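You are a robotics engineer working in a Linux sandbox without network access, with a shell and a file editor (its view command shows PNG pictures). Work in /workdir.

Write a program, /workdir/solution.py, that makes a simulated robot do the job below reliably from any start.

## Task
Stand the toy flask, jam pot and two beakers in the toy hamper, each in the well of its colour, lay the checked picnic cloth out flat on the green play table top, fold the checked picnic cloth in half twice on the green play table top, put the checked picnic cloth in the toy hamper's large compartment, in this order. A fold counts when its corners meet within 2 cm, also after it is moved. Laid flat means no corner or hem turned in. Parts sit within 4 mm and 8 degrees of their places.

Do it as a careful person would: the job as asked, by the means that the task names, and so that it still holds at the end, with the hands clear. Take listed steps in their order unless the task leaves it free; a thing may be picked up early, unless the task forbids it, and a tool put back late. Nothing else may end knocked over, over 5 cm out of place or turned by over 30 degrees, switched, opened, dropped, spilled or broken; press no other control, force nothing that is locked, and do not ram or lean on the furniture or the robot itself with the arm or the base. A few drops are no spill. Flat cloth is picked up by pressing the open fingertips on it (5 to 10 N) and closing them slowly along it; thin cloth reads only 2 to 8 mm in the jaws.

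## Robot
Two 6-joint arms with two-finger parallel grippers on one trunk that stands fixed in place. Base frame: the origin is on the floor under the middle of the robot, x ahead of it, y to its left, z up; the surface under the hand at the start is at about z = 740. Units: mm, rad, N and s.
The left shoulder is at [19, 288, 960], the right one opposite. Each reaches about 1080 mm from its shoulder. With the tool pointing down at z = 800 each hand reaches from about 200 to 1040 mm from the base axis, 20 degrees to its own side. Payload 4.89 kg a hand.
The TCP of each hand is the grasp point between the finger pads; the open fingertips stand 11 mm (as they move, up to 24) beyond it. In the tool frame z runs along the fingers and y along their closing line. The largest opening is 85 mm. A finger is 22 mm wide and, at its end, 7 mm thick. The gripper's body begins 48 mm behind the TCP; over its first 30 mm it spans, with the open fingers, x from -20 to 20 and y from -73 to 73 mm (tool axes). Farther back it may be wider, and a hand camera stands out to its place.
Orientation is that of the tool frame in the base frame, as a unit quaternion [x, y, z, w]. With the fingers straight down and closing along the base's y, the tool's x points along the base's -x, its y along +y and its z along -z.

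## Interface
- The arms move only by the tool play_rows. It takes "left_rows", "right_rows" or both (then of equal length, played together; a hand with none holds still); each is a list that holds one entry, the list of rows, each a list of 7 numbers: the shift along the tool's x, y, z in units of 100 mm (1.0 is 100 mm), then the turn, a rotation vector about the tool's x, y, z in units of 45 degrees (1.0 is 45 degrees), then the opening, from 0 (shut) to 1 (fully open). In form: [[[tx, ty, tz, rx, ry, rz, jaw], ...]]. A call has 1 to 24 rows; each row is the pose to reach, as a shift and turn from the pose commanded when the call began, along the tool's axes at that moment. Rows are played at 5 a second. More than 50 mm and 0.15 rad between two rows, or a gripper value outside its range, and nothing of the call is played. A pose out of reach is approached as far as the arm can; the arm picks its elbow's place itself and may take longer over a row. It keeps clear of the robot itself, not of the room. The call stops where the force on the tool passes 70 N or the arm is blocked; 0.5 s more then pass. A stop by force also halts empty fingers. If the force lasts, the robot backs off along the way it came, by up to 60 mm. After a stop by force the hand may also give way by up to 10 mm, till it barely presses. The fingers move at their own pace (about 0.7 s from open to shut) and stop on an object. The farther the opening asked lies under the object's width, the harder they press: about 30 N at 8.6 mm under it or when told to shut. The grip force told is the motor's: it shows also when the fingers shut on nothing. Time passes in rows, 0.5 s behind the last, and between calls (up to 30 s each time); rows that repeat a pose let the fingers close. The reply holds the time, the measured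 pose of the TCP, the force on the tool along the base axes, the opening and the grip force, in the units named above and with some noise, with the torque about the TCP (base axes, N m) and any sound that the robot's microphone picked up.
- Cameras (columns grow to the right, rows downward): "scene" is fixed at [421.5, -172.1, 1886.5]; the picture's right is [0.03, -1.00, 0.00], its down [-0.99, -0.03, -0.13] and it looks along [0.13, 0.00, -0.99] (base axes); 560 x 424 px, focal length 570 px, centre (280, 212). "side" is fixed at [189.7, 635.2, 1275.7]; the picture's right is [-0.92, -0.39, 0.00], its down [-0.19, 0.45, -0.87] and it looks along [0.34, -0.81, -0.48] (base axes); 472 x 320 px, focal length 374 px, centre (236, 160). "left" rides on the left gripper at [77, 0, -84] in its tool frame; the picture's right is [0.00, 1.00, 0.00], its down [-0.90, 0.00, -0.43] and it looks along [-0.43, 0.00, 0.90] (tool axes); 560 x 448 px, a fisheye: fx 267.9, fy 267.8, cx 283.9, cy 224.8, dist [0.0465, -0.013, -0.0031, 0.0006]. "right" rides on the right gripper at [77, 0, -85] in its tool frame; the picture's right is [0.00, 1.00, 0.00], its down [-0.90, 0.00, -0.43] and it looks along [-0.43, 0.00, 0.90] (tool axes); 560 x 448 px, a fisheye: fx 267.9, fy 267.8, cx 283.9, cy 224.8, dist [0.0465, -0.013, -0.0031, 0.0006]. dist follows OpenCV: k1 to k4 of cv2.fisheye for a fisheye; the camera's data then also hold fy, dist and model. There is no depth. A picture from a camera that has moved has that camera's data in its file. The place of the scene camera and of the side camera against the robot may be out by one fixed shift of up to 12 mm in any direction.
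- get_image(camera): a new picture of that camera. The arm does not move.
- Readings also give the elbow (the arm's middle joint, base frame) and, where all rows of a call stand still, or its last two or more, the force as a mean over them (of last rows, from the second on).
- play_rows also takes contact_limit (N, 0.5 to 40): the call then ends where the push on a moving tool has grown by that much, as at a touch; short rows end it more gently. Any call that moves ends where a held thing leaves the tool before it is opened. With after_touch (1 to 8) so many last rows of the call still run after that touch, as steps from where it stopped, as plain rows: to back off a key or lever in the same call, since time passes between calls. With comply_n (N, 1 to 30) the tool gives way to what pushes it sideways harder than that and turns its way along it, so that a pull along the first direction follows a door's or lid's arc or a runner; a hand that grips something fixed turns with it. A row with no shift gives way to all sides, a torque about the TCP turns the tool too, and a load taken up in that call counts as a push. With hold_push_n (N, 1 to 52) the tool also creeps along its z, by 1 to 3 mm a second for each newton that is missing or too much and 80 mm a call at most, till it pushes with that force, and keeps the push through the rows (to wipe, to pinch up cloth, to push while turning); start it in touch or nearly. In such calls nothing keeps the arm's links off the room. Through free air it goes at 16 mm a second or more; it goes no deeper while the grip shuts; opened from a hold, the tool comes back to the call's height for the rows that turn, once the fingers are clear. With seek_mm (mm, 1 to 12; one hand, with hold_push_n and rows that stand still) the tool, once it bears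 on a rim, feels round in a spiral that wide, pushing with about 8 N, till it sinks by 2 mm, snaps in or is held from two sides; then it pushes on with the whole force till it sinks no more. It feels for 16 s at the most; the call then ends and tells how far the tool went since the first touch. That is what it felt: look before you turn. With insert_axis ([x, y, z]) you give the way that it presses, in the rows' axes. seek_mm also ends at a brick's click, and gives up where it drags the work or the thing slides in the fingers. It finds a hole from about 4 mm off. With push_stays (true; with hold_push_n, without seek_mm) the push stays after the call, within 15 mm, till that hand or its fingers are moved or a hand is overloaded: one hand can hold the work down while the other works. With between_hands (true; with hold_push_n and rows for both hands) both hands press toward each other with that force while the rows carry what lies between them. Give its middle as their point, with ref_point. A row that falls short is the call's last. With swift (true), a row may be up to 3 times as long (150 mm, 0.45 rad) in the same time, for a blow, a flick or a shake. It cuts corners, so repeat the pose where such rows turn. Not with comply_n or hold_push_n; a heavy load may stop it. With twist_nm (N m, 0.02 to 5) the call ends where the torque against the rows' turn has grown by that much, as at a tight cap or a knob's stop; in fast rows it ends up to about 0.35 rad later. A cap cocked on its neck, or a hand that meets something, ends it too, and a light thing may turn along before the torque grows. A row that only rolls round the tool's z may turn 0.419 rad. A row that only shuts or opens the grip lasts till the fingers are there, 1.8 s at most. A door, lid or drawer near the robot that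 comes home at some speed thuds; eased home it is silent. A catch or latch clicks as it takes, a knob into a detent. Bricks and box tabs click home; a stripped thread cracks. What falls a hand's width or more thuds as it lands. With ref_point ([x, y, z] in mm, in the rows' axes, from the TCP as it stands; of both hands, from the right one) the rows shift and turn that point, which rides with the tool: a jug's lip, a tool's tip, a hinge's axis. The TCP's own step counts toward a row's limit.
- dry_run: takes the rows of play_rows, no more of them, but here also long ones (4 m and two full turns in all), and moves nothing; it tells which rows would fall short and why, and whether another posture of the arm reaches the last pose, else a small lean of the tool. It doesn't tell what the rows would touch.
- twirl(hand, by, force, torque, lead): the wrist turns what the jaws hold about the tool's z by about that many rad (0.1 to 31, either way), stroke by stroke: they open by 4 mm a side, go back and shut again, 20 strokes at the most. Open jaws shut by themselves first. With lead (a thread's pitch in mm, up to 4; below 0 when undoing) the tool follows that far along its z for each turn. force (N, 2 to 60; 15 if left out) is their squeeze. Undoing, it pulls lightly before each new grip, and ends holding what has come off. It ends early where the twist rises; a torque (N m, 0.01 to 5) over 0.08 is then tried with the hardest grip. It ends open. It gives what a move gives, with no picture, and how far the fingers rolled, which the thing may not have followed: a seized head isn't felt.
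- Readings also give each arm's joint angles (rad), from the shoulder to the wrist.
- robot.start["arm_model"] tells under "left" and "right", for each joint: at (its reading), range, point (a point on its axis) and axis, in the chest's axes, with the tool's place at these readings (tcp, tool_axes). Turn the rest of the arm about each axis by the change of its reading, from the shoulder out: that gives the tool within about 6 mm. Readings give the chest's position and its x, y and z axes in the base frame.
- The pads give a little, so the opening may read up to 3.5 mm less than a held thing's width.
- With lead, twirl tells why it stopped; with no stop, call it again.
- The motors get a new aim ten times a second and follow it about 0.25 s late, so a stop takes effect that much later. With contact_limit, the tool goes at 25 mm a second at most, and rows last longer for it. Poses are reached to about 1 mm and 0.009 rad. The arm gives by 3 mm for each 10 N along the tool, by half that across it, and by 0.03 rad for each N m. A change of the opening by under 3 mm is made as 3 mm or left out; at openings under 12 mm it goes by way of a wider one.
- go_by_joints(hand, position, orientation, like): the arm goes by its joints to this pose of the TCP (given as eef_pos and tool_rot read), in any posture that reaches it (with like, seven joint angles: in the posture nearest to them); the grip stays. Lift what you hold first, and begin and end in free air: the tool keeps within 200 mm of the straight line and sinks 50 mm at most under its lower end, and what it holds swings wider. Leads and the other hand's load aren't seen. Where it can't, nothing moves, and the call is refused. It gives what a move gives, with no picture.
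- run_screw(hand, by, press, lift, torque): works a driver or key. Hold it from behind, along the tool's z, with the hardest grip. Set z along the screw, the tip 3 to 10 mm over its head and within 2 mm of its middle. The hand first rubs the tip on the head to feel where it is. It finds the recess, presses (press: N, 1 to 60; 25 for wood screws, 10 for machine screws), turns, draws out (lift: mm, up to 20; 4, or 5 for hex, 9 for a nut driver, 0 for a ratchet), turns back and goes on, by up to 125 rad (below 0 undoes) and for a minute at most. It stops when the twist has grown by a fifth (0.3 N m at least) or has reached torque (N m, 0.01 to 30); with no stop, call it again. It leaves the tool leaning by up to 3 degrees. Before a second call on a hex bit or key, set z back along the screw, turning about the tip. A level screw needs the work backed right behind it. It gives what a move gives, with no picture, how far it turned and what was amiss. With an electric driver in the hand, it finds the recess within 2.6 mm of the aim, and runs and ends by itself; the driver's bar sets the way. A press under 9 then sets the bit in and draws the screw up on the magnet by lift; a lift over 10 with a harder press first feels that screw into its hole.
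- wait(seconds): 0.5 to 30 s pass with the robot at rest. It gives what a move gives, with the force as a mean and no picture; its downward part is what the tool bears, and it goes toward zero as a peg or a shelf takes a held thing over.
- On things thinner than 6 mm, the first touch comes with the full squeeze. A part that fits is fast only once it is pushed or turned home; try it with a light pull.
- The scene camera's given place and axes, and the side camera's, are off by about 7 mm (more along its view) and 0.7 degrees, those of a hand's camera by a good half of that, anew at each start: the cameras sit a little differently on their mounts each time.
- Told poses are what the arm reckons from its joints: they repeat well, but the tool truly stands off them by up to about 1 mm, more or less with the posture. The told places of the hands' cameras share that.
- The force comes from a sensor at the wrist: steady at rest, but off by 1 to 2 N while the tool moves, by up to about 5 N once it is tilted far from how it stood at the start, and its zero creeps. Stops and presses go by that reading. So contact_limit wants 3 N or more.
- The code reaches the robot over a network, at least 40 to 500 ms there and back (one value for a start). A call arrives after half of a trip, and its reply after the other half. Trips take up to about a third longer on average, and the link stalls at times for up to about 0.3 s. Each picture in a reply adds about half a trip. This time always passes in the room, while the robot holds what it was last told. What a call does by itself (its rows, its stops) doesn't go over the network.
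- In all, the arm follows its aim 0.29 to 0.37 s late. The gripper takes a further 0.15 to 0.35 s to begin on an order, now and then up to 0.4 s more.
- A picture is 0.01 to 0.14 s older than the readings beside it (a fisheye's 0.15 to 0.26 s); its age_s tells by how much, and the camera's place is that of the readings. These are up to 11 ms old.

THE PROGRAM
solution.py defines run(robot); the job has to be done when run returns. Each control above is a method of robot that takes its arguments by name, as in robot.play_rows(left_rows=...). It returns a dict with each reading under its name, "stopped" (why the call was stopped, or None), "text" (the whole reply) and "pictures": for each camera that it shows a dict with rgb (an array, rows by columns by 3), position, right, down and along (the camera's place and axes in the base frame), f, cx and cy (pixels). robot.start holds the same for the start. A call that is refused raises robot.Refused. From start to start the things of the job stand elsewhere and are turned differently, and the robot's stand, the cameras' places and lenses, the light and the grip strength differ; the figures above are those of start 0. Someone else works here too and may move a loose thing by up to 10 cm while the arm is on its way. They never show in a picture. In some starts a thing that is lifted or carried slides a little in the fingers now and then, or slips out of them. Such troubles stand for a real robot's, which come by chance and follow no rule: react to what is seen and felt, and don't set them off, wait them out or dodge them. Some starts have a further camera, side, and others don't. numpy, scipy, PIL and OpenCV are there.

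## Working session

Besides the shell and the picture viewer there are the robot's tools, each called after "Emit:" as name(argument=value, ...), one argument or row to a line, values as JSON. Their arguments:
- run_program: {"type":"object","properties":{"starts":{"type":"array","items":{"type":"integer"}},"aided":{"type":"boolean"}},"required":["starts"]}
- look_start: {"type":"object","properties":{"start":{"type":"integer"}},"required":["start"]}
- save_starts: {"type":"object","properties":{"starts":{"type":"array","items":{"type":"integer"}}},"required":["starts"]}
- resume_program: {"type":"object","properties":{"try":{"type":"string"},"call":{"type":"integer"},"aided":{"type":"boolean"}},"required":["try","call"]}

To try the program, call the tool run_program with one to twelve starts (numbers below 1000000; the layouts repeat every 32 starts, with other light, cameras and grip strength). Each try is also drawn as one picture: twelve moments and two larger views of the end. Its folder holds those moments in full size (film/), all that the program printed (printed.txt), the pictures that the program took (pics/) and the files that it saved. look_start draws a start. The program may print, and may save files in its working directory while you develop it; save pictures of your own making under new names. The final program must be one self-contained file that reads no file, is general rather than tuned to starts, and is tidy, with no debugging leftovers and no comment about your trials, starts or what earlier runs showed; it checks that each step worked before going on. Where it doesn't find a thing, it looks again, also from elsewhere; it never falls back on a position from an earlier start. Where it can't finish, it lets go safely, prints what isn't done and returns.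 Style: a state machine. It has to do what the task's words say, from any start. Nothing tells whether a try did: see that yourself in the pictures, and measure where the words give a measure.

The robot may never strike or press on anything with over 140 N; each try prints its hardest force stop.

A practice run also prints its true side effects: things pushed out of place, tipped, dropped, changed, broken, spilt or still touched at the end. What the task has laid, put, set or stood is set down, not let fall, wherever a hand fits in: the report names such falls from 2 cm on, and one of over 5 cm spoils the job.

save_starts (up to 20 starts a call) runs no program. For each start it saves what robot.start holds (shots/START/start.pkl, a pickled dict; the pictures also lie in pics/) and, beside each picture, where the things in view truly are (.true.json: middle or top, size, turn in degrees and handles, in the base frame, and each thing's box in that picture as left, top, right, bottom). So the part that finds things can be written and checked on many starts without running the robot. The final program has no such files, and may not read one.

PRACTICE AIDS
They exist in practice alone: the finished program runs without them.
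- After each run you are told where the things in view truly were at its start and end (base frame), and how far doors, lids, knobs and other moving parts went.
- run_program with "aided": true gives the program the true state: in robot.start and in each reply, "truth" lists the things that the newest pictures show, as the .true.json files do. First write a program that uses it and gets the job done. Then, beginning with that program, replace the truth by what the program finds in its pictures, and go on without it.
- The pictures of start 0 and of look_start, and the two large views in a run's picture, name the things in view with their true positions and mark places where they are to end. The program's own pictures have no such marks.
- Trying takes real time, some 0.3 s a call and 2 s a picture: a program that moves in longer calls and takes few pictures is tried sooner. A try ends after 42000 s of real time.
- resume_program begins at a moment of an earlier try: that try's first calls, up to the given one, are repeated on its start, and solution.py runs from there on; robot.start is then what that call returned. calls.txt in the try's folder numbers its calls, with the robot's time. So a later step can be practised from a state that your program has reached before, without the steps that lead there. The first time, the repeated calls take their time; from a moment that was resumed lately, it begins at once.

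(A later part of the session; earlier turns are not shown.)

Emit:
run_program(
  starts=[356,359,362,365,368,371,374,377,380,383,386,389],
)

```text
start 356: the program ran to its end; ended at 762 s after 274 calls; force stops 0; side effects: none; picture: runs/048_start356/film.png
truly, at the start (base frame, mm): toy flask middle [645.0, -123.0, 781.0], turned 75.0 degrees; toy beaker middle [862.0, -76.0, 765.0], turned -175.0 degrees; toy beaker middle [986.0, -96.0, 765.0], turned 81.0 degrees; toy jam pot middle [737.0, -74.0, 764.0], turned 153.0 degrees; checked picnic cloth middle [786.0, -278.0, 763.0], its own corners [[710.0, -275.0, 741.0], [727.0, -185.0, 741.0], [747.0, -226.0, 749.0], [875.0, -387.0, 748.0]], 23% lying open; green play table top top [875.0, -185.0, 740.0], turned 90.0 degrees; toy hamper's large compartment top [831.0, 83.0, 744.0], turned 90.0 degrees; toy hamper middle [800.0, 83.0, 755.0], turned -90.0 degrees
truly, at the end (base frame, mm): toy flask middle [702.0, 155.0, 785.0], turned 69.0 degrees; toy beaker middle [703.0, 106.0, 769.0], turned -176.0 degrees; toy beaker middle [702.0, 58.0, 769.0], turned 140.0 degrees; toy jam pot middle [703.0, 11.0, 768.0], turned 159.0 degrees; checked picnic cloth middle [827.0, 75.0, 747.0], its own corners [[897.0, 8.0, 746.0], [896.0, 5.0, 747.0], [889.0, 5.0, 748.0], [893.0, 4.0, 745.0]], 26% lying open; green play table top top [875.0, -185.0, 740.0], turned 90.0 degrees; toy hamper's large compartment top [831.0, 83.0, 744.0], turned 90.0 degrees; small yellow t-shirt middle [727.0, 570.0, 762.0], its own corners (two of the hem, then the upper outer ends) [[676.0, 547.0, 743.0], [731.0, 576.0, 742.0], [759.0, 508.0, 741.0], [683.0, 685.0, 741.0]], the middle of its top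 edge [772.0, 605.0, 742.0], 22% lying open
    0 s  find the table and the hamper
   18 s  stand the toys in their wells
   22 s  stand the toys in their wells
   42 s  stand the toys in their wells
   60 s  stand the toys in their wells
   78 s  stand the toys in their wells
   97 s  stand the toys in their wells
  102 s  lay the cloth out flat
  152 s  lay the cloth out flat
  206 s  lay the cloth out flat
  278 s  lay the cloth out flat
  345 s  smooth the cloth
  362 s  turn a corner of the cloth out
  378 s  lay the cloth out flat
  423 s  smooth the cloth
  438 s  turn a corner of the cloth out
  453 s  lay the cloth out flat
  493 s  turn a corner of the cloth out
  509 s  draw the cloth square
  524 s  fold the cloth in half
  561 s  slide the folded cloth to the table's edge
  599 s  slide the folded cloth to the table's edge
  617 s  fold the cloth in half again
  679 s  slide the folded cloth to the table's edge
  694 s  slide the folded cloth to the table's edge
  707 s  put the cloth in the hamper
  751 s  make sure that the hamper is packed

start 359: the program ran to its end; ended at 585 s after 225 calls; force stops 0; side effects: none; picture: runs/048_start359/film.png
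truly, at the start (base frame, mm): toy flask middle [733.0, -87.0, 781.0], turned 170.0 degrees; toy beaker middle [1015.0, -58.0, 765.0], turned 51.0 degrees; toy beaker middle [903.0, -65.0, 765.0], turned 87.0 degrees; toy jam pot middle [811.0, -121.0, 764.0], turned 3.0 degrees; checked picnic cloth middle [820.0, -376.0, 761.0], its own corners [[742.0, -365.0, 741.0], [747.0, -280.0, 741.0], [802.0, -326.0, 769.0], [866.0, -484.0, 741.0]], 21% lying open; green play table top top [875.0, -185.0, 740.0], turned 90.0 degrees; toy hamper's large compartment top [831.0, 83.0, 744.0], turned 90.0 degrees; toy hamper middle [800.0, 83.0, 755.0], turned -90.0 degrees
truly, at the end (base frame, mm): toy flask middle [702.0, 154.0, 785.0], turned 165.0 degrees; toy beaker middle [702.0, 107.0, 769.0], turned 97.0 degrees; toy beaker middle [702.0, 58.0, 769.0], turned 140.0 degrees; toy jam pot middle [702.0, 10.0, 768.0], turned 3.0 degrees; checked picnic cloth middle [830.0, 75.0, 746.0], its own corners [[896.0, 6.0, 750.0], [897.0, 5.0, 745.0], [897.0, 3.0, 746.0], [900.0, 6.0, 746.0]], 27% lying open; green play table top top [875.0, -185.0, 740.0], turned 90.0 degrees; toy hamper's large compartment top [831.0, 83.0, 744.0], turned 90.0 degrees; small yellow t-shirt middle [727.0, 570.0, 762.0], its own corners (two of the hem, then the upper outer ends) [[676.0, 547.0, 743.0], [731.0, 576.0, 742.0], [759.0, 508.0, 741.0], [683.0, 685.0, 741.0]], the middle of its top edge [772.0, 605.0, 742.0], 22% lying open
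    0 s  find the table and the hamper
   17 s  stand the toys in their wells
   22 s  stand the toys in their wells
   39 s  stand the toys in their wells
   56 s  stand the toys in their wells
   74 s  stand the toys in their wells
   93 s  stand the toys in their wells
   97 s  lay the cloth out flat
  155 s  lay the cloth out flat
  225 s  lay the cloth out flat
  287 s  lay the cloth out flat
  343 s  smooth the cloth
  358 s  fold the cloth in half
  394 s  slide the folded cloth to the table's edge
  430 s  slide the folded cloth to the table's edge
  447 s  fold the cloth in half again
  506 s  slide the folded cloth to the table's edge
  521 s  slide the folded cloth to the table's edge
  533 s  put the cloth in the hamper
  575 s  make sure that the hamper is packed

start 362: the program ran to its end; ended at 763 s after 291 calls; force stops 0; side effects: none; picture: runs/048_start362/film.png
truly, at the start (base frame, mm): toy flask middle [479.0, -129.0, 781.0], turned -72.0 degrees; toy beaker middle [543.0, -78.0, 765.0], turned -31.0 degrees; toy beaker middle [727.0, -165.0, 765.0], turned -70.0 degrees; toy jam pot middle [664.0, -66.0, 764.0], turned 123.0 degrees; checked picnic cloth middle [555.0, -325.0, 758.0], its own corners [[493.0, -358.0, 741.0], [471.0, -271.0, 741.0], [522.0, -300.0, 750.0], [606.0, -428.0, 741.0]], 22% lying open; green play table top top [675.0, -185.0, 740.0], turned 90.0 degrees; toy hamper's large compartment top [631.0, 83.0, 744.0], turned 90.0 degrees; toy hamper middle [600.0, 83.0, 755.0], turned -90.0 degrees
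truly, at the end (base frame, mm): toy flask middle [502.0, 156.0, 785.0], turned -74.0 degrees; toy beaker middle [502.0, 107.0, 769.0], turned -34.0 degrees; toy beaker middle [503.0, 59.0, 769.0], turned -69.0 degrees; toy jam pot middle [502.0, 11.0, 768.0], turned 125.0 degrees; checked picnic cloth middle [627.0, 84.0, 747.0], its own corners [[696.0, 150.0, 750.0], [699.0, 150.0, 750.0], [699.0, 154.0, 745.0], [693.0, 155.0, 745.0]], 25% lying open; green play table top top [675.0, -185.0, 740.0], turned 90.0 degrees; toy hamper's large compartment top [631.0, 83.0, 744.0], turned 90.0 degrees; small yellow t-shirt middle [526.0, 570.0, 762.0], its own corners (two of the hem, then the upper outer ends) [[476.0, 547.0, 743.0], [531.0, 576.0, 742.0], [559.0, 508.0, 741.0], [483.0, 685.0, 741.0]], the middle of its top edge [572.0, 605.0, 742.0], 22% lying open; toy hamper middle [600.0, 83.0, 755.0], turned -90.0 degrees
    0 s  find the table and the hamper
   17 s  stand the toys in their wells
   22 s  stand the toys in their wells
   40 s  stand the toys in their wells
   58 s  stand the toys in their wells
   78 s  stand the toys in their wells
   96 s  stand the toys in their wells
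  100 s  lay the cloth out flat
  148 s  lay the cloth out flat
  224 s  lay the cloth out flat
  287 s  lay the cloth out flat
  341 s  smooth the cloth
  357 s  smooth the cloth
  375 s  smooth the cloth
  390 s  smooth the cloth
  406 s  smooth the cloth
  420 s  smooth the cloth
  437 s  lay the cloth out flat
  477 s  smooth the cloth
  494 s  smooth the cloth
  510 s  turn a corner of the cloth out
  525 s  draw the cloth square
  540 s  fold the cloth in half
  582 s  slide the folded cloth to the table's edge
  608 s  slide the folded cloth to the table's edge
  625 s  fold the cloth in half again
  684 s  slide the folded cloth to the table's edge
  698 s  slide the folded cloth to the table's edge
  710 s  put the cloth in the hamper
  752 s  make sure that the hamper is packed

start 365: the program ran to its end; ended at 1556 s after 530 calls; force stops 0; side effects: none; picture: runs/048_start365/film.png
truly, at the start (base frame, mm): toy flask middle [576.0, -135.0, 781.0], turned 146.0 degrees; toy beaker middle [612.0, -68.0, 765.0], turned -116.0 degrees; toy beaker middle [809.0, -51.0, 765.0], turned -81.0 degrees; toy jam pot middle [680.0, -77.0, 764.0], turned 76.0 degrees; checked picnic cloth middle [658.0, -323.0, 761.0], its own corners [[590.0, -344.0, 741.0], [586.0, -255.0, 741.0], [624.0, -281.0, 742.0], [689.0, -425.0, 741.0]], 21% lying open; green play table top top [675.0, -185.0, 740.0], turned 90.0 degrees; toy hamper's large compartment top [631.0, 83.0, 744.0], turned 90.0 degrees; toy hamper middle [600.0, 83.0, 755.0], turned -90.0 degrees
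truly, at the end (base frame, mm): toy flask middle [503.0, 154.0, 785.0], turned 151.0 degrees; toy beaker middle [503.0, 106.0, 769.0], turned -116.0 degrees; toy beaker middle [503.0, 59.0, 769.0], turned -87.0 degrees; toy jam pot middle [503.0, 10.0, 768.0], turned 45.0 degrees; checked picnic cloth middle [627.0, 90.0, 747.0], its own corners [[696.0, 159.0, 745.0], [696.0, 153.0, 746.0], [692.0, 159.0, 759.0], [695.0, 158.0, 745.0]], 26% lying open; green play table top top [675.0, -185.0, 740.0], turned 90.0 degrees; toy hamper's large compartment top [632.0, 83.0, 744.0], turned 90.0 degrees; small yellow t-shirt middle [527.0, 570.0, 762.0], its own corners (two of the hem, then the upper outer ends) [[476.0, 547.0, 743.0], [531.0, 576.0, 742.0], [559.0, 508.0, 741.0], [483.0, 685.0, 741.0]], the middle of its top edge [572.0, 605.0, 742.0], 22% lying open; toy hamper middle [600.0, 83.0, 755.0], turned -90.0 degrees
    0 s  find the table and the hamper
   18 s  stand the toys in their wells
   22 s  stand the toys in their wells
   43 s  stand the toys in their wells
   63 s  stand the toys in their wells
   82 s  stand the toys in their wells
  103 s  stand the toys in their wells
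  107 s  lay the cloth out flat
  151 s  lay the cloth out flat
  210 s  lay the cloth out flat
  256 s  lay the cloth out flat
  333 s  lay the cloth out flat
  384 s  lay the cloth out flat
  465 s  lay the cloth out flat
  532 s  smooth the cloth
  549 s  smooth the cloth
  567 s  turn a corner of the cloth out
  586 s  draw the cloth square
  602 s  draw the cloth square
  619 s  draw the cloth square
  636 s  fold the cloth in half
  676 s  slide the folded cloth to the table's edge
  701 s  slide the folded cloth to the table's edge
  720 s  fold the cloth in half again
  782 s  lay the cloth out flat
  832 s  lay the cloth out flat
  903 s  lay the cloth out flat
  964 s  smooth the cloth
  980 s  smooth the cloth
  996 s  smooth the cloth
 1016 s  smooth the cloth
 1031 s  smooth the cloth
 1048 s  turn a corner of the cloth out
 1064 s  smooth the cloth
 1083 s  draw the cloth square
 1100 s  lay the cloth out flat
 1139 s  smooth the cloth
 1157 s  turn a corner of the cloth out
 1173 s  turn a corner of the cloth out
 1188 s  turn a corner of the cloth out
 1207 s  lay the cloth out flat
 1257 s  smooth the cloth
 1273 s  turn a corner of the cloth out
 1289 s  turn a corner of the cloth out
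 1305 s  draw the cloth square
 1322 s  fold the cloth in half
 1361 s  slide the folded cloth to the table's edge
 1387 s  slide the folded cloth to the table's edge
 1407 s  fold the cloth in half again
 1470 s  slide the folded cloth to the table's edge
 1486 s  slide the folded cloth to the table's edge
 1499 s  put the cloth in the hamper
 1544 s  make sure that the hamper is packed

start 368: the program ran to its end; ended at 601 s after 254 calls; force stops 0; side effects: none; picture: runs/048_start368/film.png
truly, at the start (base frame, mm): toy flask middle [713.0, -102.0, 781.0], turned -72.0 degrees; toy beaker middle [567.0, -72.0, 765.0], turned 79.0 degrees; toy beaker middle [788.0, -71.0, 765.0], turned 84.0 degrees; toy jam pot middle [626.0, -75.0, 764.0], turned 60.0 degrees; checked picnic cloth middle [578.0, -288.0, 760.0], its own corners [[510.0, -315.0, 741.0], [488.0, -227.0, 741.0], [527.0, -230.0, 741.0], [663.0, -339.0, 741.0]], 21% lying open; green play table top top [725.0, -185.0, 740.0], turned 90.0 degrees; toy hamper's large compartment top [681.0, 83.0, 744.0], turned 90.0 degrees; toy hamper middle [650.0, 83.0, 755.0], turned -90.0 degrees
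truly, at the end (base frame, mm): toy flask middle [552.0, 154.0, 785.0], turned 83.0 degrees; toy beaker middle [552.0, 107.0, 769.0], turned 77.0 degrees; toy beaker middle [552.0, 59.0, 769.0], turned 86.0 degrees; toy jam pot middle [552.0, 10.0, 768.0], turned -7.0 degrees; checked picnic cloth middle [678.0, 82.0, 747.0], its own corners [[748.0, 155.0, 745.0], [744.0, 151.0, 750.0], [748.0, 149.0, 747.0], [746.0, 152.0, 746.0]], 27% lying open; green play table top top [725.0, -185.0, 740.0], turned 90.0 degrees; toy hamper's large compartment top [681.0, 83.0, 744.0], turned 90.0 degrees; small yellow t-shirt middle [576.0, 570.0, 762.0], its own corners (two of the hem, then the upper outer ends) [[526.0, 547.0, 743.0], [581.0, 576.0, 742.0], [609.0, 508.0, 741.0], [533.0, 685.0, 741.0]], the middle of its top edge [622.0, 605.0, 742.0], 22% lying open
    0 s  find the table and the hamper
   17 s  stand the toys in their wells
   20 s  stand the toys in their wells
While trying to stand the toys in their wells: stopped in row 6 (right hand): the held thing left the tool; the commanded pose is now the measured one
   36 s  stand the toys in their wells
   44 s  stand the toys in their wells
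   64 s  stand the toys in their wells
   85 s  stand the toys in their wells
  100 s  stand the toys in their wells
  116 s  stand the toys in their wells
  123 s  stand the toys in their wells
  141 s  stand the toys in their wells
  145 s  lay the cloth out flat
  186 s  lay the cloth out flat
  248 s  lay the cloth out flat
  309 s  smooth the cloth
  336 s  smooth the cloth
  356 s  smooth the cloth
  370 s  smooth the cloth
  386 s  fold the cloth in half
  422 s  slide the folded cloth to the table's edge
  448 s  slide the folded cloth to the table's edge
  468 s  fold the cloth in half again
  524 s  slide the folded cloth to the table's edge
  538 s  slide the folded cloth to the table's edge
  549 s  put the cloth in the hamper
  591 s  make sure that the hamper is packed

start 371: the program ran to its end; ended at 6036 s after 2168 calls; force stops 0; side effects: none; picture: runs/048_start371/film.png
truly, at the start (base frame, mm): toy flask middle [603.0, -118.0, 781.0], turned -15.0 degrees; toy beaker middle [531.0, -63.0, 765.0], turned 80.0 degrees; toy beaker middle [816.0, -54.0, 765.0], turned 59.0 degrees; toy jam pot middle [475.0, -126.0, 764.0], turned -61.0 degrees; checked picnic cloth middle [593.0, -274.0, 763.0], its own corners [[509.0, -271.0, 741.0], [526.0, -186.0, 741.0], [553.0, -246.0, 785.0], [686.0, -385.0, 741.0]], 25% lying open; green play table top top [675.0, -185.0, 740.0], turned 90.0 degrees; toy hamper's large compartment top [631.0, 83.0, 744.0], turned 90.0 degrees; toy hamper middle [600.0, 83.0, 755.0], turned -90.0 degrees
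truly, at the end (base frame, mm): toy flask middle [503.0, 154.0, 785.0], turned -11.0 degrees; toy beaker middle [502.0, 107.0, 769.0], turned 75.0 degrees; toy beaker middle [502.0, 59.0, 769.0], turned 54.0 degrees; toy jam pot middle [504.0, 11.0, 768.0], turned -62.0 degrees; checked picnic cloth middle [564.0, -216.0, 743.0], its own corners [[715.0, -154.0, 745.0], [712.0, -165.0, 741.0], [424.0, -138.0, 740.0], [432.0, -142.0, 751.0]], 50% lying open; green play table top top [675.0, -185.0, 740.0], turned 90.0 degrees; toy hamper's large compartment top [631.0, 83.0, 744.0], turned 90.0 degrees; small yellow t-shirt middle [526.0, 570.0, 762.0], its own corners (two of the hem, then the upper outer ends) [[476.0, 547.0, 743.0], [531.0, 576.0, 742.0], [559.0, 508.0, 741.0], [483.0, 685.0, 741.0]], the middle of its top edge [572.0, 605.0, 742.0], 22% lying open; toy hamper middle [600.0, 83.0, 755.0], turned -90.0 degrees
to fold the cloth in half again: a finger has come down on the table's edge
 4599 s  fold the cloth in half again
While trying to fold the cloth in half again: a finger has come down on the table's edge
 4620 s  lay the cloth out flat
 4665 s  lay the cloth out flat
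 4734 s  smooth the cloth
 4750 s  smooth the cloth
 4766 s  smooth the cloth
 4781 s  turn a corner of the cloth out
 4795 s  turn a corner of the cloth out
 4809 s  draw the cloth square
 4824 s  turn a corner of the cloth out
 4841 s  draw the cloth square
 4855 s  draw the cloth square
 4869 s  fold the cloth in half
 4906 s  slide the folded cloth to the table's edge
 4930 s  slide the folded cloth to the table's edge
 4948 s  slide the folded cloth to the table's edge
 4965 s  fold the cloth in half again
While trying to fold the cloth in half again: a finger has come down on the table's edge
 4985 s  fold the cloth in half again
While trying to fold the cloth in half again: the jaws have missed a layer of the cloth
 5022 s  slide the folded cloth to the table's edge
 5042 s  slide the folded cloth to the table's edge
 5059 s  fold the cloth in half again
While trying to fold the cloth in half again: a finger has come down on the table's edge
 5080 s  lay the cloth out flat
 5128 s  lay the cloth out flat
 5187 s  lay the cloth out flat
 5244 s  lay the cloth out flat
 5300 s  lay the cloth out flat
 5372 s  lay the cloth out flat
 5438 s  smooth the cloth
 5456 s  smooth the cloth
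 5474 s  smooth the cloth
 5489 s  smooth the cloth
 5502 s  smooth the cloth
 5517 s  smooth the cloth
 5532 s  turn a corner of the cloth out
 5546 s  smooth the cloth
 5562 s  fold the cloth in half
 5599 s  slide the folded cloth to the table's edge
 5624 s  lay the cloth out flat
 5666 s  lay the cloth out flat
 5735 s  smooth the cloth
 5753 s  lay the cloth out flat
 5788 s  turn a corner of the cloth out
 5802 s  turn a corner of the cloth out
 5816 s  draw the cloth square
 5831 s  fold the cloth in half
 5867 s  slide the folded cloth to the table's edge
 5891 s  slide the folded cloth to the table's edge
 5911 s  slide the folded cloth to the table's edge
 5931 s  fold the cloth in half again
While trying to fold the cloth in half again: the jaws have missed a layer of the cloth
 5972 s  slide the folded cloth to the table's edge
 5992 s  slide the folded cloth to the table's edge
 6014 s  slide the folded cloth to the table's edge
Not done: fold the cloth in half again; put the cloth in the hamper.

start 374: the program ran to its end; ended at 857 s after 306 calls; force stops 0; side effects: none; picture: runs/048_start374/film.png
truly, at the start (base frame, mm): toy flask middle [649.0, -198.0, 781.0], turned -172.0 degrees; toy beaker middle [621.0, -115.0, 765.0], turned -60.0 degrees; toy beaker middle [377.0, -98.0, 765.0], turned -35.0 degrees; toy jam pot middle [554.0, -82.0, 764.0], turned -162.0 degrees; checked picnic cloth middle [485.0, -326.0, 761.0], its own corners [[405.0, -324.0, 741.0], [436.0, -223.0, 741.0], [462.0, -257.0, 745.0], [566.0, -424.0, 747.0]], 22% lying open; green play table top top [575.0, -185.0, 740.0], turned 90.0 degrees; toy hamper's large compartment top [531.0, 83.0, 744.0], turned 90.0 degrees; toy hamper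 middle [500.0, 83.0, 755.0], turned -90.0 degrees
truly, at the end (base frame, mm): toy flask middle [403.0, 156.0, 785.0], turned -171.0 degrees; toy beaker middle [403.0, 107.0, 769.0], turned -55.0 degrees; toy beaker middle [403.0, 59.0, 769.0], turned -36.0 degrees; toy jam pot middle [403.0, 10.0, 768.0], turned -164.0 degrees; checked picnic cloth middle [528.0, 77.0, 747.0], its own corners [[592.0, 145.0, 751.0], [581.0, 156.0, 757.0], [586.0, 163.0, 748.0], [586.0, 146.0, 758.0]], 27% lying open; green play table top top [575.0, -185.0, 740.0], turned 90.0 degrees; toy hamper's large compartment top [532.0, 83.0, 744.0], turned 90.0 degrees; small yellow t-shirt middle [426.0, 570.0, 762.0], its own corners (two of the hem, then the upper outer ends) [[376.0, 547.0, 743.0], [431.0, 576.0, 742.0], [459.0, 508.0, 741.0], [383.0, 685.0, 741.0]], the middle of its top edge [472.0, 605.0, 742.0], 22% lying open; toy hamper middle [500.0, 83.0, 755.0], turned -90.0 degrees
    0 s  find the table and the hamper
   18 s  stand the toys in their wells
   23 s  stand the toys in their wells
   44 s  stand the toys in their wells
   63 s  stand the toys in their wells
   82 s  stand the toys in their wells
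  101 s  stand the toys in their wells
  106 s  lay the cloth out flat
  153 s  lay the cloth out flat
  219 s  lay the cloth out flat
  290 s  smooth the cloth
  313 s  smooth the cloth
  334 s  lay the cloth out flat
  388 s  smooth the cloth
  406 s  smooth the cloth
  422 s  smooth the cloth
  438 s  smooth the cloth
  453 s  smooth the cloth
  471 s  smooth the cloth
  486 s  turn a corner of the cloth out
  502 s  turn a corner of the cloth out
  520 s  lay the cloth out flat
While trying to lay the cloth out flat: the left hand fell short of its pose
  570 s  smooth the cloth
  586 s  turn a corner of the cloth out
  604 s  turn a corner of the cloth out
  620 s  fold the cloth in half
  664 s  slide the folded cloth to the table's edge
  692 s  slide the folded cloth to the table's edge
  710 s  fold the cloth in half again
  772 s  slide the folded cloth to the table's edge
  788 s  slide the folded cloth to the table's edge
  800 s  put the cloth in the hamper
  845 s  make sure that the hamper is packed

start 377: the program ran to its end; ended at 1500 s after 560 calls; force stops 0; side effects: none; picture: runs/048_start377/film.png
truly, at the start (base frame, mm): toy flask middle [628.0, -118.0, 781.0], turned -114.0 degrees; toy beaker middle [705.0, -138.0, 765.0], turned -144.0 degrees; toy beaker middle [767.0, -169.0, 765.0], turned 111.0 degrees; toy jam pot middle [531.0, -155.0, 764.0], turned 160.0 degrees; checked picnic cloth middle [722.0, -359.0, 759.0], its own corners [[638.0, -369.0, 741.0], [648.0, -279.0, 741.0], [691.0, -326.0, 761.0], [812.0, -470.0, 742.0]], 27% lying open; green play table top top [725.0, -235.0, 740.0], turned 90.0 degrees; toy hamper's large compartment top [681.0, 33.0, 744.0], turned 90.0 degrees; toy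 hamper middle [650.0, 33.0, 755.0], turned -90.0 degrees
truly, at the end (base frame, mm): toy flask middle [552.0, 104.0, 785.0], turned -109.0 degrees; toy beaker middle [552.0, 57.0, 769.0], turned -146.0 degrees; toy beaker middle [552.0, 9.0, 769.0], turned 114.0 degrees; toy jam pot middle [553.0, -40.0, 768.0], turned 163.0 degrees; checked picnic cloth middle [675.0, 25.0, 748.0], its own corners [[745.0, -41.0, 752.0], [739.0, -49.0, 745.0], [744.0, -47.0, 752.0], [746.0, -34.0, 746.0]], 26% lying open; green play table top top [725.0, -235.0, 740.0], turned 90.0 degrees; toy hamper's large compartment top [681.0, 33.0, 744.0], turned 90.0 degrees; small yellow t-shirt middle [577.0, 520.0, 762.0], its own corners (two of the hem, then the upper outer ends) [[526.0, 497.0, 743.0], [581.0, 526.0, 742.0], [609.0, 458.0, 741.0], [533.0, 635.0, 741.0]], the middle of its top edge [622.0, 555.0, 742.0], 22% lying open
    0 s  find the table and the hamper
   16 s  stand the toys in their wells
   20 s  stand the toys in their wells
   36 s  stand the toys in their wells
   52 s  stand the toys in their wells
   67 s  stand the toys in their wells
   83 s  stand the toys in their wells
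   86 s  lay the cloth out flat
  132 s  lay the cloth out flat
  194 s  lay the cloth out flat
  240 s  smooth the cloth
  255 s  smooth the cloth
  271 s  smooth the cloth
  288 s  smooth the cloth
  306 s  turn a corner of the cloth out
  319 s  lay the cloth out flat
  356 s  smooth the cloth
  371 s  turn a corner of the cloth out
  385 s  turn a corner of the cloth out
  399 s  turn a corner of the cloth out
  412 s  fold the cloth in half
  447 s  slide the folded cloth to the table's edge
  472 s  slide the folded cloth to the table's edge
  489 s  lay the cloth out flat
  530 s  lay the cloth out flat
  592 s  lay the cloth out flat
  649 s  lay the cloth out flat
  696 s  lay the cloth out flat
While trying to lay the cloth out flat: stopped in row 15 (right hand): the held thing left the tool; the commanded pose is now the measured one
  733 s  lay the cloth out flat
  780 s  lay the cloth out flat
  842 s  lay the cloth out flat
  891 s  lay the cloth out flat
  944 s  lay the cloth out flat
  990 s  lay the cloth out flat
 1040 s  lay the cloth out flat
 1092 s  lay the cloth out flat
 1148 s  lay the cloth out flat
 1202 s  smooth the cloth
 1216 s  smooth the cloth
 1231 s  smooth the cloth
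 1249 s  turn a corner of the cloth out
 1263 s  turn a corner of the cloth out
 1277 s  draw the cloth square
 1291 s  fold the cloth in half
 1328 s  slide the folded cloth to the table's edge
 1353 s  slide the folded cloth to the table's edge
 1370 s  fold the cloth in half again
 1425 s  slide the folded cloth to the table's edge
 1438 s  slide the folded cloth to the table's edge
 1449 s  put the cloth in the hamper
 1490 s  make sure that the hamper is packed

start 380: the program ran to its end; ended at 1276 s after 447 calls; force stops 0; side effects: none; picture: runs/048_start380/film.png
truly, at the start (base frame, mm): toy flask middle [389.0, -100.0, 781.0], turned 3.0 degrees; toy beaker middle [649.0, -70.0, 765.0], turned 30.0 degrees; toy beaker middle [652.0, -158.0, 765.0], turned -75.0 degrees; toy jam pot middle [561.0, -93.0, 764.0], turned -145.0 degrees; checked picnic cloth middle [541.0, -323.0, 760.0], its own corners [[472.0, -339.0, 741.0], [469.0, -250.0, 741.0], [511.0, -282.0, 745.0], [604.0, -422.0, 741.0]], 22% lying open; green play table top top [575.0, -185.0, 740.0], turned 90.0 degrees; toy hamper's large compartment top [531.0, 83.0, 744.0], turned 90.0 degrees; toy hamper middle [500.0, 83.0, 755.0], turned -90.0 degrees
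truly, at the end (base frame, mm): toy flask middle [403.0, 154.0, 785.0], turned 7.0 degrees; toy beaker middle [403.0, 106.0, 769.0], turned 32.0 degrees; toy beaker middle [403.0, 58.0, 769.0], turned -78.0 degrees; toy jam pot middle [402.0, 11.0, 768.0], turned -146.0 degrees; checked picnic cloth middle [629.0, -199.0, 742.0], its own corners [[731.0, -75.0, 741.0], [757.0, -363.0, 746.0], [473.0, -314.0, 756.0], [503.0, -37.0, 741.0]], 90% lying open; green play table top top [575.0, -185.0, 740.0], turned 90.0 degrees; toy hamper's large compartment top [531.0, 83.0, 744.0], turned 90.0 degrees; toy hamper middle [500.0, 83.0, 755.0], turned -90.0 degrees
their wells
  109 s  lay the cloth out flat
  158 s  lay the cloth out flat
  232 s  lay the cloth out flat
  291 s  lay the cloth out flat
  355 s  smooth the cloth
  372 s  smooth the cloth
  392 s  smooth the cloth
  408 s  smooth the cloth
  426 s  smooth the cloth
  443 s  turn a corner of the cloth out
  459 s  turn a corner of the cloth out
  475 s  lay the cloth out flat
  518 s  smooth the cloth
  536 s  turn a corner of the cloth out
  552 s  fold the cloth in half
  589 s  slide the folded cloth to the table's edge
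  618 s  slide the folded cloth to the table's edge
  637 s  fold the cloth in half again
  697 s  lay the cloth out flat
  746 s  lay the cloth out flat
  799 s  lay the cloth out flat
  850 s  lay the cloth out flat
  910 s  smooth the cloth
  934 s  smooth the cloth
  951 s  smooth the cloth
  968 s  lay the cloth out flat
 1040 s  smooth the cloth
 1057 s  smooth the cloth
 1077 s  smooth the cloth
 1094 s  smooth the cloth
 1111 s  smooth the cloth
 1131 s  smooth the cloth
 1148 s  smooth the cloth
 1163 s  turn a corner of the cloth out
 1179 s  lay the cloth out flat
 1231 s  smooth the cloth
While trying to see how the cloth lies: the left hand fell short of its pose
While letting go: the left hand fell short of its pose
While trying to see how the cloth lies: the left hand fell short of its pose
While letting go: the left hand fell short of its pose
While trying to see how the cloth lies: the left hand fell short of its pose
While letting go: the left hand fell short of its pose
While trying to see how the cloth lies: the left hand fell short of its pose
While letting go: the left hand fell short of its pose
While trying to see how the cloth lies: the left hand fell short of its pose
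While letting go: the left hand fell short of its pose
While trying to see how the cloth lies: the left hand fell short of its pose
While letting go: the left hand fell short of its pose
While trying to see how the cloth lies: the left hand fell short of its pose
While letting go: the left hand fell short of its pose
While trying to see how the cloth lies: the left hand fell short of its pose
While letting go: the left hand fell short of its pose
While trying to see how the cloth lies: the left hand fell short of its pose
While letting go: the left hand fell short of its pose
While letting go: the left hand fell short of its pose
Not done: lay the cloth out flat; fold the cloth in half; fold the cloth in half again; put the cloth in the hamper.

start 383: the program ran to its end; ended at 766 s after 299 calls; force stops 0; side effects: none; picture: runs/048_start383/film.png
truly, at the start (base frame, mm): toy flask middle [591.0, -214.0, 781.0], turned -67.0 degrees; toy beaker middle [801.0, -181.0, 765.0], turned 46.0 degrees; toy beaker middle [519.0, -235.0, 765.0], turned 66.0 degrees; toy jam pot middle [722.0, -238.0, 764.0], turned 176.0 degrees; checked picnic cloth middle [554.0, -455.0, 762.0], its own corners [[477.0, -452.0, 741.0], [514.0, -363.0, 741.0], [535.0, -404.0, 746.0], [553.0, -539.0, 741.0]], 20% lying open; green play table top top [675.0, -285.0, 740.0], turned 90.0 degrees; toy hamper's large compartment top [632.0, -17.0, 744.0], turned 90.0 degrees; toy hamper middle [600.0, -17.0, 755.0], turned -90.0 degrees
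truly, at the end (base frame, mm): toy flask middle [502.0, 55.0, 785.0], turned -67.0 degrees; toy beaker middle [502.0, 7.0, 769.0], turned 44.0 degrees; toy beaker middle [503.0, -41.0, 769.0], turned 65.0 degrees; toy jam pot middle [502.0, -88.0, 768.0], turned 171.0 degrees; checked picnic cloth middle [626.0, -17.0, 746.0], its own corners [[697.0, -86.0, 745.0], [699.0, -76.0, 748.0], [695.0, -82.0, 755.0], [696.0, -87.0, 745.0]], 26% lying open; green play table top top [675.0, -285.0, 740.0], turned 90.0 degrees; toy hamper's large compartment top [631.0, -17.0, 744.0], turned 90.0 degrees; small yellow t-shirt middle [527.0, 470.0, 762.0], its own corners (two of the hem, then the upper outer ends) [[476.0, 447.0, 743.0], [531.0, 476.0, 742.0], [559.0, 408.0, 741.0], [483.0, 585.0, 741.0]], the middle of its top edge [572.0, 505.0, 742.0], 22% lying open
    0 s  find the table and the hamper
   17 s  stand the toys in their wells
   21 s  stand the toys in their wells
   39 s  stand the toys in their wells
   56 s  stand the toys in their wells
   74 s  stand the toys in their wells
   90 s  stand the toys in their wells
   94 s  lay the cloth out flat
  140 s  lay the cloth out flat
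  201 s  lay the cloth out flat
  247 s  smooth the cloth
  269 s  smooth the cloth
  286 s  turn a corner of the cloth out
  300 s  smooth the cloth
  300 s  smooth the cloth
  317 s  lay the cloth out flat
  368 s  smooth the cloth
  387 s  smooth the cloth
  403 s  turn a corner of the cloth out
  418 s  turn a corner of the cloth out
  432 s  smooth the cloth
  448 s  lay the cloth out flat
  484 s  smooth the cloth
  503 s  smooth the cloth
  518 s  turn a corner of the cloth out
  533 s  turn a corner of the cloth out
  548 s  fold the cloth in half
  585 s  slide the folded cloth to the table's edge
  611 s  slide the folded cloth to the table's edge
  629 s  fold the cloth in half again
  687 s  slide the folded cloth to the table's edge
  700 s  slide the folded cloth to the table's edge
  713 s  put the cloth in the hamper
  756 s  make sure that the hamper is packed

start 386: the program ran to its end; ended at 2699 s after 968 calls; force stops 1, the hardest at 104 N; side effects: none; picture: runs/048_start386/film.png
truly, at the start (base frame, mm): toy flask middle [683.0, -126.0, 781.0], turned 132.0 degrees; toy beaker middle [592.0, -90.0, 765.0], turned 163.0 degrees; toy beaker middle [381.0, -67.0, 765.0], turned 7.0 degrees; toy jam pot middle [479.0, -95.0, 764.0], turned 16.0 degrees; checked picnic cloth middle [496.0, -244.0, 761.0], its own corners [[430.0, -256.0, 741.0], [406.0, -186.0, 741.0], [459.0, -204.0, 774.0], [534.0, -340.0, 741.0]], 20% lying open; green play table top top [575.0, -185.0, 740.0], turned 90.0 degrees; toy hamper's large compartment top [531.0, 83.0, 744.0], turned 90.0 degrees; toy hamper middle [500.0, 83.0, 755.0], turned -90.0 degrees
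truly, at the end (base frame, mm): toy flask middle [402.0, 154.0, 785.0], turned 126.0 degrees; toy beaker middle [401.0, 106.0, 769.0], turned 163.0 degrees; toy beaker middle [399.0, 58.0, 769.0], turned 2.0 degrees; toy jam pot middle [398.0, 10.0, 768.0], turned 10.0 degrees; checked picnic cloth middle [631.0, -212.0, 742.0], its own corners [[568.0, -362.0, 743.0], [568.0, -70.0, 745.0], [565.0, -64.0, 747.0], [566.0, -357.0, 741.0]], 51% lying open; green play table top top [575.0, -185.0, 740.0], turned 90.0 degrees; toy hamper's large compartment top [528.0, 79.0, 744.0], turned 88.0 degrees; small yellow t-shirt middle [427.0, 570.0, 762.0], its own corners (two of the hem, then the upper outer ends) [[376.0, 547.0, 743.0], [431.0, 576.0, 742.0], [459.0, 508.0, 741.0], [383.0, 685.0, 741.0]], the middle of its top edge [472.0, 605.0, 742.0], 22% lying open; toy hamper middle [497.0, 80.0, 755.0], turned -92.0 degrees
f the hands' reach
 1356 s  slide the folded cloth to the table's edge
While trying to slide the folded cloth to the table's edge: the cloth is out of the hands' reach
 1366 s  lay the cloth out flat
 1408 s  lay the cloth out flat
 1474 s  lay the cloth out flat
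 1522 s  smooth the cloth
 1538 s  turn a corner of the cloth out
 1551 s  turn a corner of the cloth out
 1565 s  lay the cloth out flat
 1616 s  smooth the cloth
 1630 s  draw the cloth square
 1644 s  turn a corner of the cloth out
 1658 s  lay the cloth out flat
 1698 s  smooth the cloth
 1715 s  smooth the cloth
 1729 s  smooth the cloth
 1746 s  smooth the cloth
 1760 s  turn a corner of the cloth out
 1773 s  lay the cloth out flat
 1821 s  smooth the cloth
 1838 s  draw the cloth square
 1852 s  fold the cloth in half
 1890 s  slide the folded cloth to the table's edge
While trying to slide the folded cloth to the table's edge: the cloth is out of the hands' reach
 1900 s  slide the folded cloth to the table's edge
While trying to slide the folded cloth to the table's edge: the cloth is out of the hands' reach
 1910 s  slide the folded cloth to the table's edge
While trying to slide the folded cloth to the table's edge: the cloth is out of the hands' reach
 1919 s  lay the cloth out flat
 1965 s  lay the cloth out flat
 2034 s  lay the cloth out flat
 2091 s  smooth the cloth
 2108 s  lay the cloth out flat
 2148 s  lay the cloth out flat
 2183 s  smooth the cloth
 2197 s  turn a corner of the cloth out
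 2211 s  draw the cloth square
 2225 s  fold the cloth in half
 2263 s  slide the folded cloth to the table's edge
While trying to slide the folded cloth to the table's edge: the cloth is out of the hands' reach
 2274 s  slide the folded cloth to the table's edge
While trying to slide the folded cloth to the table's edge: the cloth is out of the hands' reach
 2284 s  slide the folded cloth to the table's edge
While trying to slide the folded cloth to the table's edge: the cloth is out of the hands' reach
 2294 s  lay the cloth out flat
 2335 s  lay the cloth out flat
 2387 s  lay the cloth out flat
 2436 s  lay the cloth out flat
 2478 s  lay the cloth out flat
 2558 s  smooth the cloth
 2572 s  turn a corner of the cloth out
 2586 s  smooth the cloth
 2600 s  turn a corner of the cloth out
 2617 s  draw the cloth square
 2631 s  turn a corner of the cloth out
 2645 s  draw the cloth square
 2659 s  fold the cloth in half
Not done: fold the cloth in half again; put the cloth in the hamper.

start 389: the program ran to its end; ended at 2116 s after 703 calls; force stops 0; side effects: none; picture: runs/048_start389/film.png
truly, at the start (base frame, mm): toy flask middle [610.0, -220.0, 781.0], turned 97.0 degrees; toy beaker middle [679.0, -183.0, 765.0], turned -143.0 degrees; toy beaker middle [774.0, -210.0, 765.0], turned -156.0 degrees; toy jam pot middle [841.0, -168.0, 764.0], turned -29.0 degrees; checked picnic cloth middle [818.0, -364.0, 762.0], its own corners [[751.0, -401.0, 741.0], [728.0, -313.0, 741.0], [784.0, -341.0, 744.0], [866.0, -443.0, 741.0]], 21% lying open; green play table top top [825.0, -285.0, 740.0], turned 90.0 degrees; toy hamper's large compartment top [782.0, -17.0, 744.0], turned 90.0 degrees; toy hamper middle [750.0,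 -17.0, 755.0], turned -90.0 degrees
truly, at the end (base frame, mm): toy flask middle [653.0, 54.0, 785.0], turned 99.0 degrees; toy beaker middle [653.0, 6.0, 769.0], turned -142.0 degrees; toy beaker middle [654.0, -42.0, 769.0], turned -151.0 degrees; toy jam pot middle [654.0, -91.0, 768.0], turned -14.0 degrees; checked picnic cloth middle [778.0, -22.0, 747.0], its own corners [[848.0, -92.0, 746.0], [845.0, -87.0, 752.0], [852.0, -86.0, 750.0], [848.0, -91.0, 751.0]], 25% lying open; green play table top top [825.0, -285.0, 740.0], turned 90.0 degrees; toy hamper's large compartment top [782.0, -17.0, 744.0], turned 90.0 degrees; small yellow t-shirt middle [677.0, 470.0, 762.0], its own corners (two of the hem, then the upper outer ends) [[626.0, 447.0, 743.0], [681.0, 476.0, 742.0], [709.0, 408.0, 741.0], [633.0, 585.0, 741.0]], the middle of its top edge [722.0, 505.0, 742.0], 22% lying open
he cloth out flat
  213 s  lay the cloth out flat
  269 s  lay the cloth out flat
  320 s  smooth the cloth
  337 s  smooth the cloth
  360 s  smooth the cloth
  377 s  smooth the cloth
  393 s  smooth the cloth
  413 s  lay the cloth out flat
While trying to lay the cloth out flat: stopped in row 3 (left hand): the held thing left the tool; the commanded pose is now the measured one
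  450 s  lay the cloth out flat
  508 s  lay the cloth out flat
While trying to lay the cloth out flat: stopped in row 3 (right hand): the held thing left the tool; the commanded pose is now the measured one
  544 s  lay the cloth out flat
  584 s  lay the cloth out flat
  643 s  lay the cloth out flat
  683 s  smooth the cloth
  703 s  smooth the cloth
  728 s  smooth the cloth
  744 s  smooth the cloth
  765 s  smooth the cloth
  782 s  smooth the cloth
  799 s  smooth the cloth
  824 s  turn a corner of the cloth out
  839 s  lay the cloth out flat
  888 s  lay the cloth out flat
  951 s  lay the cloth out flat
While trying to lay the cloth out flat: stopped in row 4 (left hand): the held thing left the tool; the commanded pose is now the measured one
 1007 s  lay the cloth out flat
 1056 s  lay the cloth out flat
While trying to lay the cloth out flat: there is no room to stretch the cloth
 1109 s  lay the cloth out flat
 1159 s  lay the cloth out flat
 1218 s  lay the cloth out flat
 1278 s  lay the cloth out flat
 1344 s  lay the cloth out flat
 1400 s  smooth the cloth
 1417 s  smooth the cloth
 1440 s  smooth the cloth
 1464 s  smooth the cloth
 1480 s  smooth the cloth
 1499 s  smooth the cloth
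 1515 s  turn a corner of the cloth out
 1530 s  turn a corner of the cloth out
 1545 s  turn a corner of the cloth out
 1560 s  smooth the cloth
 1583 s  lay the cloth out flat
 1629 s  lay the cloth out flat
 1682 s  smooth the cloth
 1705 s  smooth the cloth
 1705 s  smooth the cloth
 1729 s  smooth the cloth
 1745 s  smooth the cloth
 1761 s  smooth the cloth
 1777 s  turn a corner of the cloth out
 1793 s  turn a corner of the cloth out
 1793 s  lay the cloth out flat
 1843 s  smooth the cloth
 1868 s  smooth the cloth
 1883 s  fold the cloth in half
 1921 s  slide the folded cloth to the table's edge
 1957 s  slide the folded cloth to the table's edge
 1975 s  fold the cloth in half again
 2035 s  slide the folded cloth to the table's edge
 2050 s  slide the folded cloth to the table's edge
 2062 s  put the cloth in the hamper
 2106 s  make sure that the hamper is packed
```

```bash
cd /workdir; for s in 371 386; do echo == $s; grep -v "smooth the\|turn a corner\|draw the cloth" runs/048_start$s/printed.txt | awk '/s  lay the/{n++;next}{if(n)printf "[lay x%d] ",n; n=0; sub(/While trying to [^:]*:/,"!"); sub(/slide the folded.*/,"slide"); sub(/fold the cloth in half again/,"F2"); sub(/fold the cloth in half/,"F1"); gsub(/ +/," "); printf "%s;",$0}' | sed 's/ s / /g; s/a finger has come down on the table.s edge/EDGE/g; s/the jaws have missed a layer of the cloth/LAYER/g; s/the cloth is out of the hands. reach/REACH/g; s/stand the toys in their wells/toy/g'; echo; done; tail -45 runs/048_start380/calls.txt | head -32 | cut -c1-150
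```

```text
== 371
 0 find the table and the hamper; 17 toy; 21 toy; 38 toy; 54 toy; 69 toy; 86 toy;[lay x6]  622 F1;[lay x4]  895 F1;[lay x6]  1391 F1; 1427 slide; 1454 slide; 1475 F2; 1540 slide; 1554 slide;[lay x4]  1869 F1; 1906 slide; 1931 slide; 1948 F2; 2008 slide; 2022 slide; 2034 slide; 2046 put the cloth in the hamper;! EDGE; 2063 slide; 2073 put the cloth in the hamper;! EDGE; 2091 put the cloth in the hamper; 2130 make sure that the hamper is packed;[lay x10]  2689 F1; 2726 slide; 2750 slide; 2766 slide; 2782 F2;! EDGE; 2802 F2;! EDGE; 2822 F2;! EDGE;[lay x3]  3088 F1;[lay x4]  3456 F1; 3494 slide; 3520 slide; 3537 F2; 3592 slide; 3606 slide;[lay x3] ! stopped in row 3 (right hand): the held thing left the tool; the commanded pose is now the measured one;[lay x2]  3960 F1; 4001 slide; 4025 slide; 4045 slide; 4062 F2; 4117 slide; 4131 slide; 4143 slide; 4154 slide; 4165 put the cloth in the hamper;! EDGE; 4182 slide; 4192 put the cloth in the hamper;! EDGE; 4209 slide; 4220 slide; 4231 slide; 4241 put the cloth in the hamper;! EDGE;[lay x3]  4481 F1; 4516 slide; 4543 slide; 4559 F2;! EDGE; 4579 F2;! EDGE; 4599 F2;! EDGE;[lay x2]  4869 F1; 4906 slide; 4930 slide; 4948 slide; 4965 F2;! EDGE; 4985 F2;! LAYER; 5022 slide; 5042 slide; 5059 F2;! EDGE;[lay x6]  5562 F1; 5599 slide;[lay x3]  5831 F1; 5867 slide; 5891 slide; 5911 slide; 5931 F2;! LAYER; 5972 slide; 5992 slide; 6014 slide;Not done: F2; put the cloth in the hamper.;
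== 386
 0 find the table and the hamper; 16 toy; 20 toy; 38 toy; 53 toy; 69 toy; 84 toy;[lay x5]  398 F1; 440 slide; 465 slide; 482 F2;! a hand has met the table; 513 F2;! stopped in row 6 (right hand): the force on the tool passed its limit at 104 N (the readings are from after the stop); the commanded pose is now the measured one; 541 F2;! a hand has met the table;[lay x4] ! the hands do not hold one edge of the cloth;[lay x5]  1297 F1; 1336 slide;! REACH; 1346 slide;! REACH; 1356 slide;! REACH;[lay x6]  1852 F1; 1890 slide;! REACH; 1900 slide;! REACH; 1910 slide;! REACH;[lay x5]  2225 F1; 2263 slide;! REACH; 2274 slide;! REACH; 2284 slide;! REACH;[lay x5]  2659 F1;Not done: F2; put the cloth in the hamper.;
403 1167.8 s get_image
404 1171.8 s play_rows
405 1174.1 s play_rows
406 1175.9 s play_rows
407 1179.3 s play_rows
408 1179.6 s get_image
409 1196.1 s play_rows
410 1196.5 s get_image
411 1200.3 s play_rows
412 1202.7 s play_rows
413 1205.5 s play_rows
414 1209.8 s play_rows
415 1215.6 s play_rows
416 1217.8 s play_rows
417 1219.6 s play_rows
418 1221.6 s play_rows
419 1224.6 s play_rows
420 1226.5 s play_rows
421 1231.1 s play_rows
422 1231.5 s get_image
423 1238.2 s play_rows
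424 1241.6 s play_rows
425 1242.0 s get_image
426 1246.5 s play_rows
427 1248.5 s play_rows
428 1249.8 s play_rows
429 1251.9 s play_rows
430 1253.9 s play_rows
431 1255.8 s play_rows
432 1257.1 s play_rows
433 1258.3 s play_rows
434 1259.6 s play_rows
```

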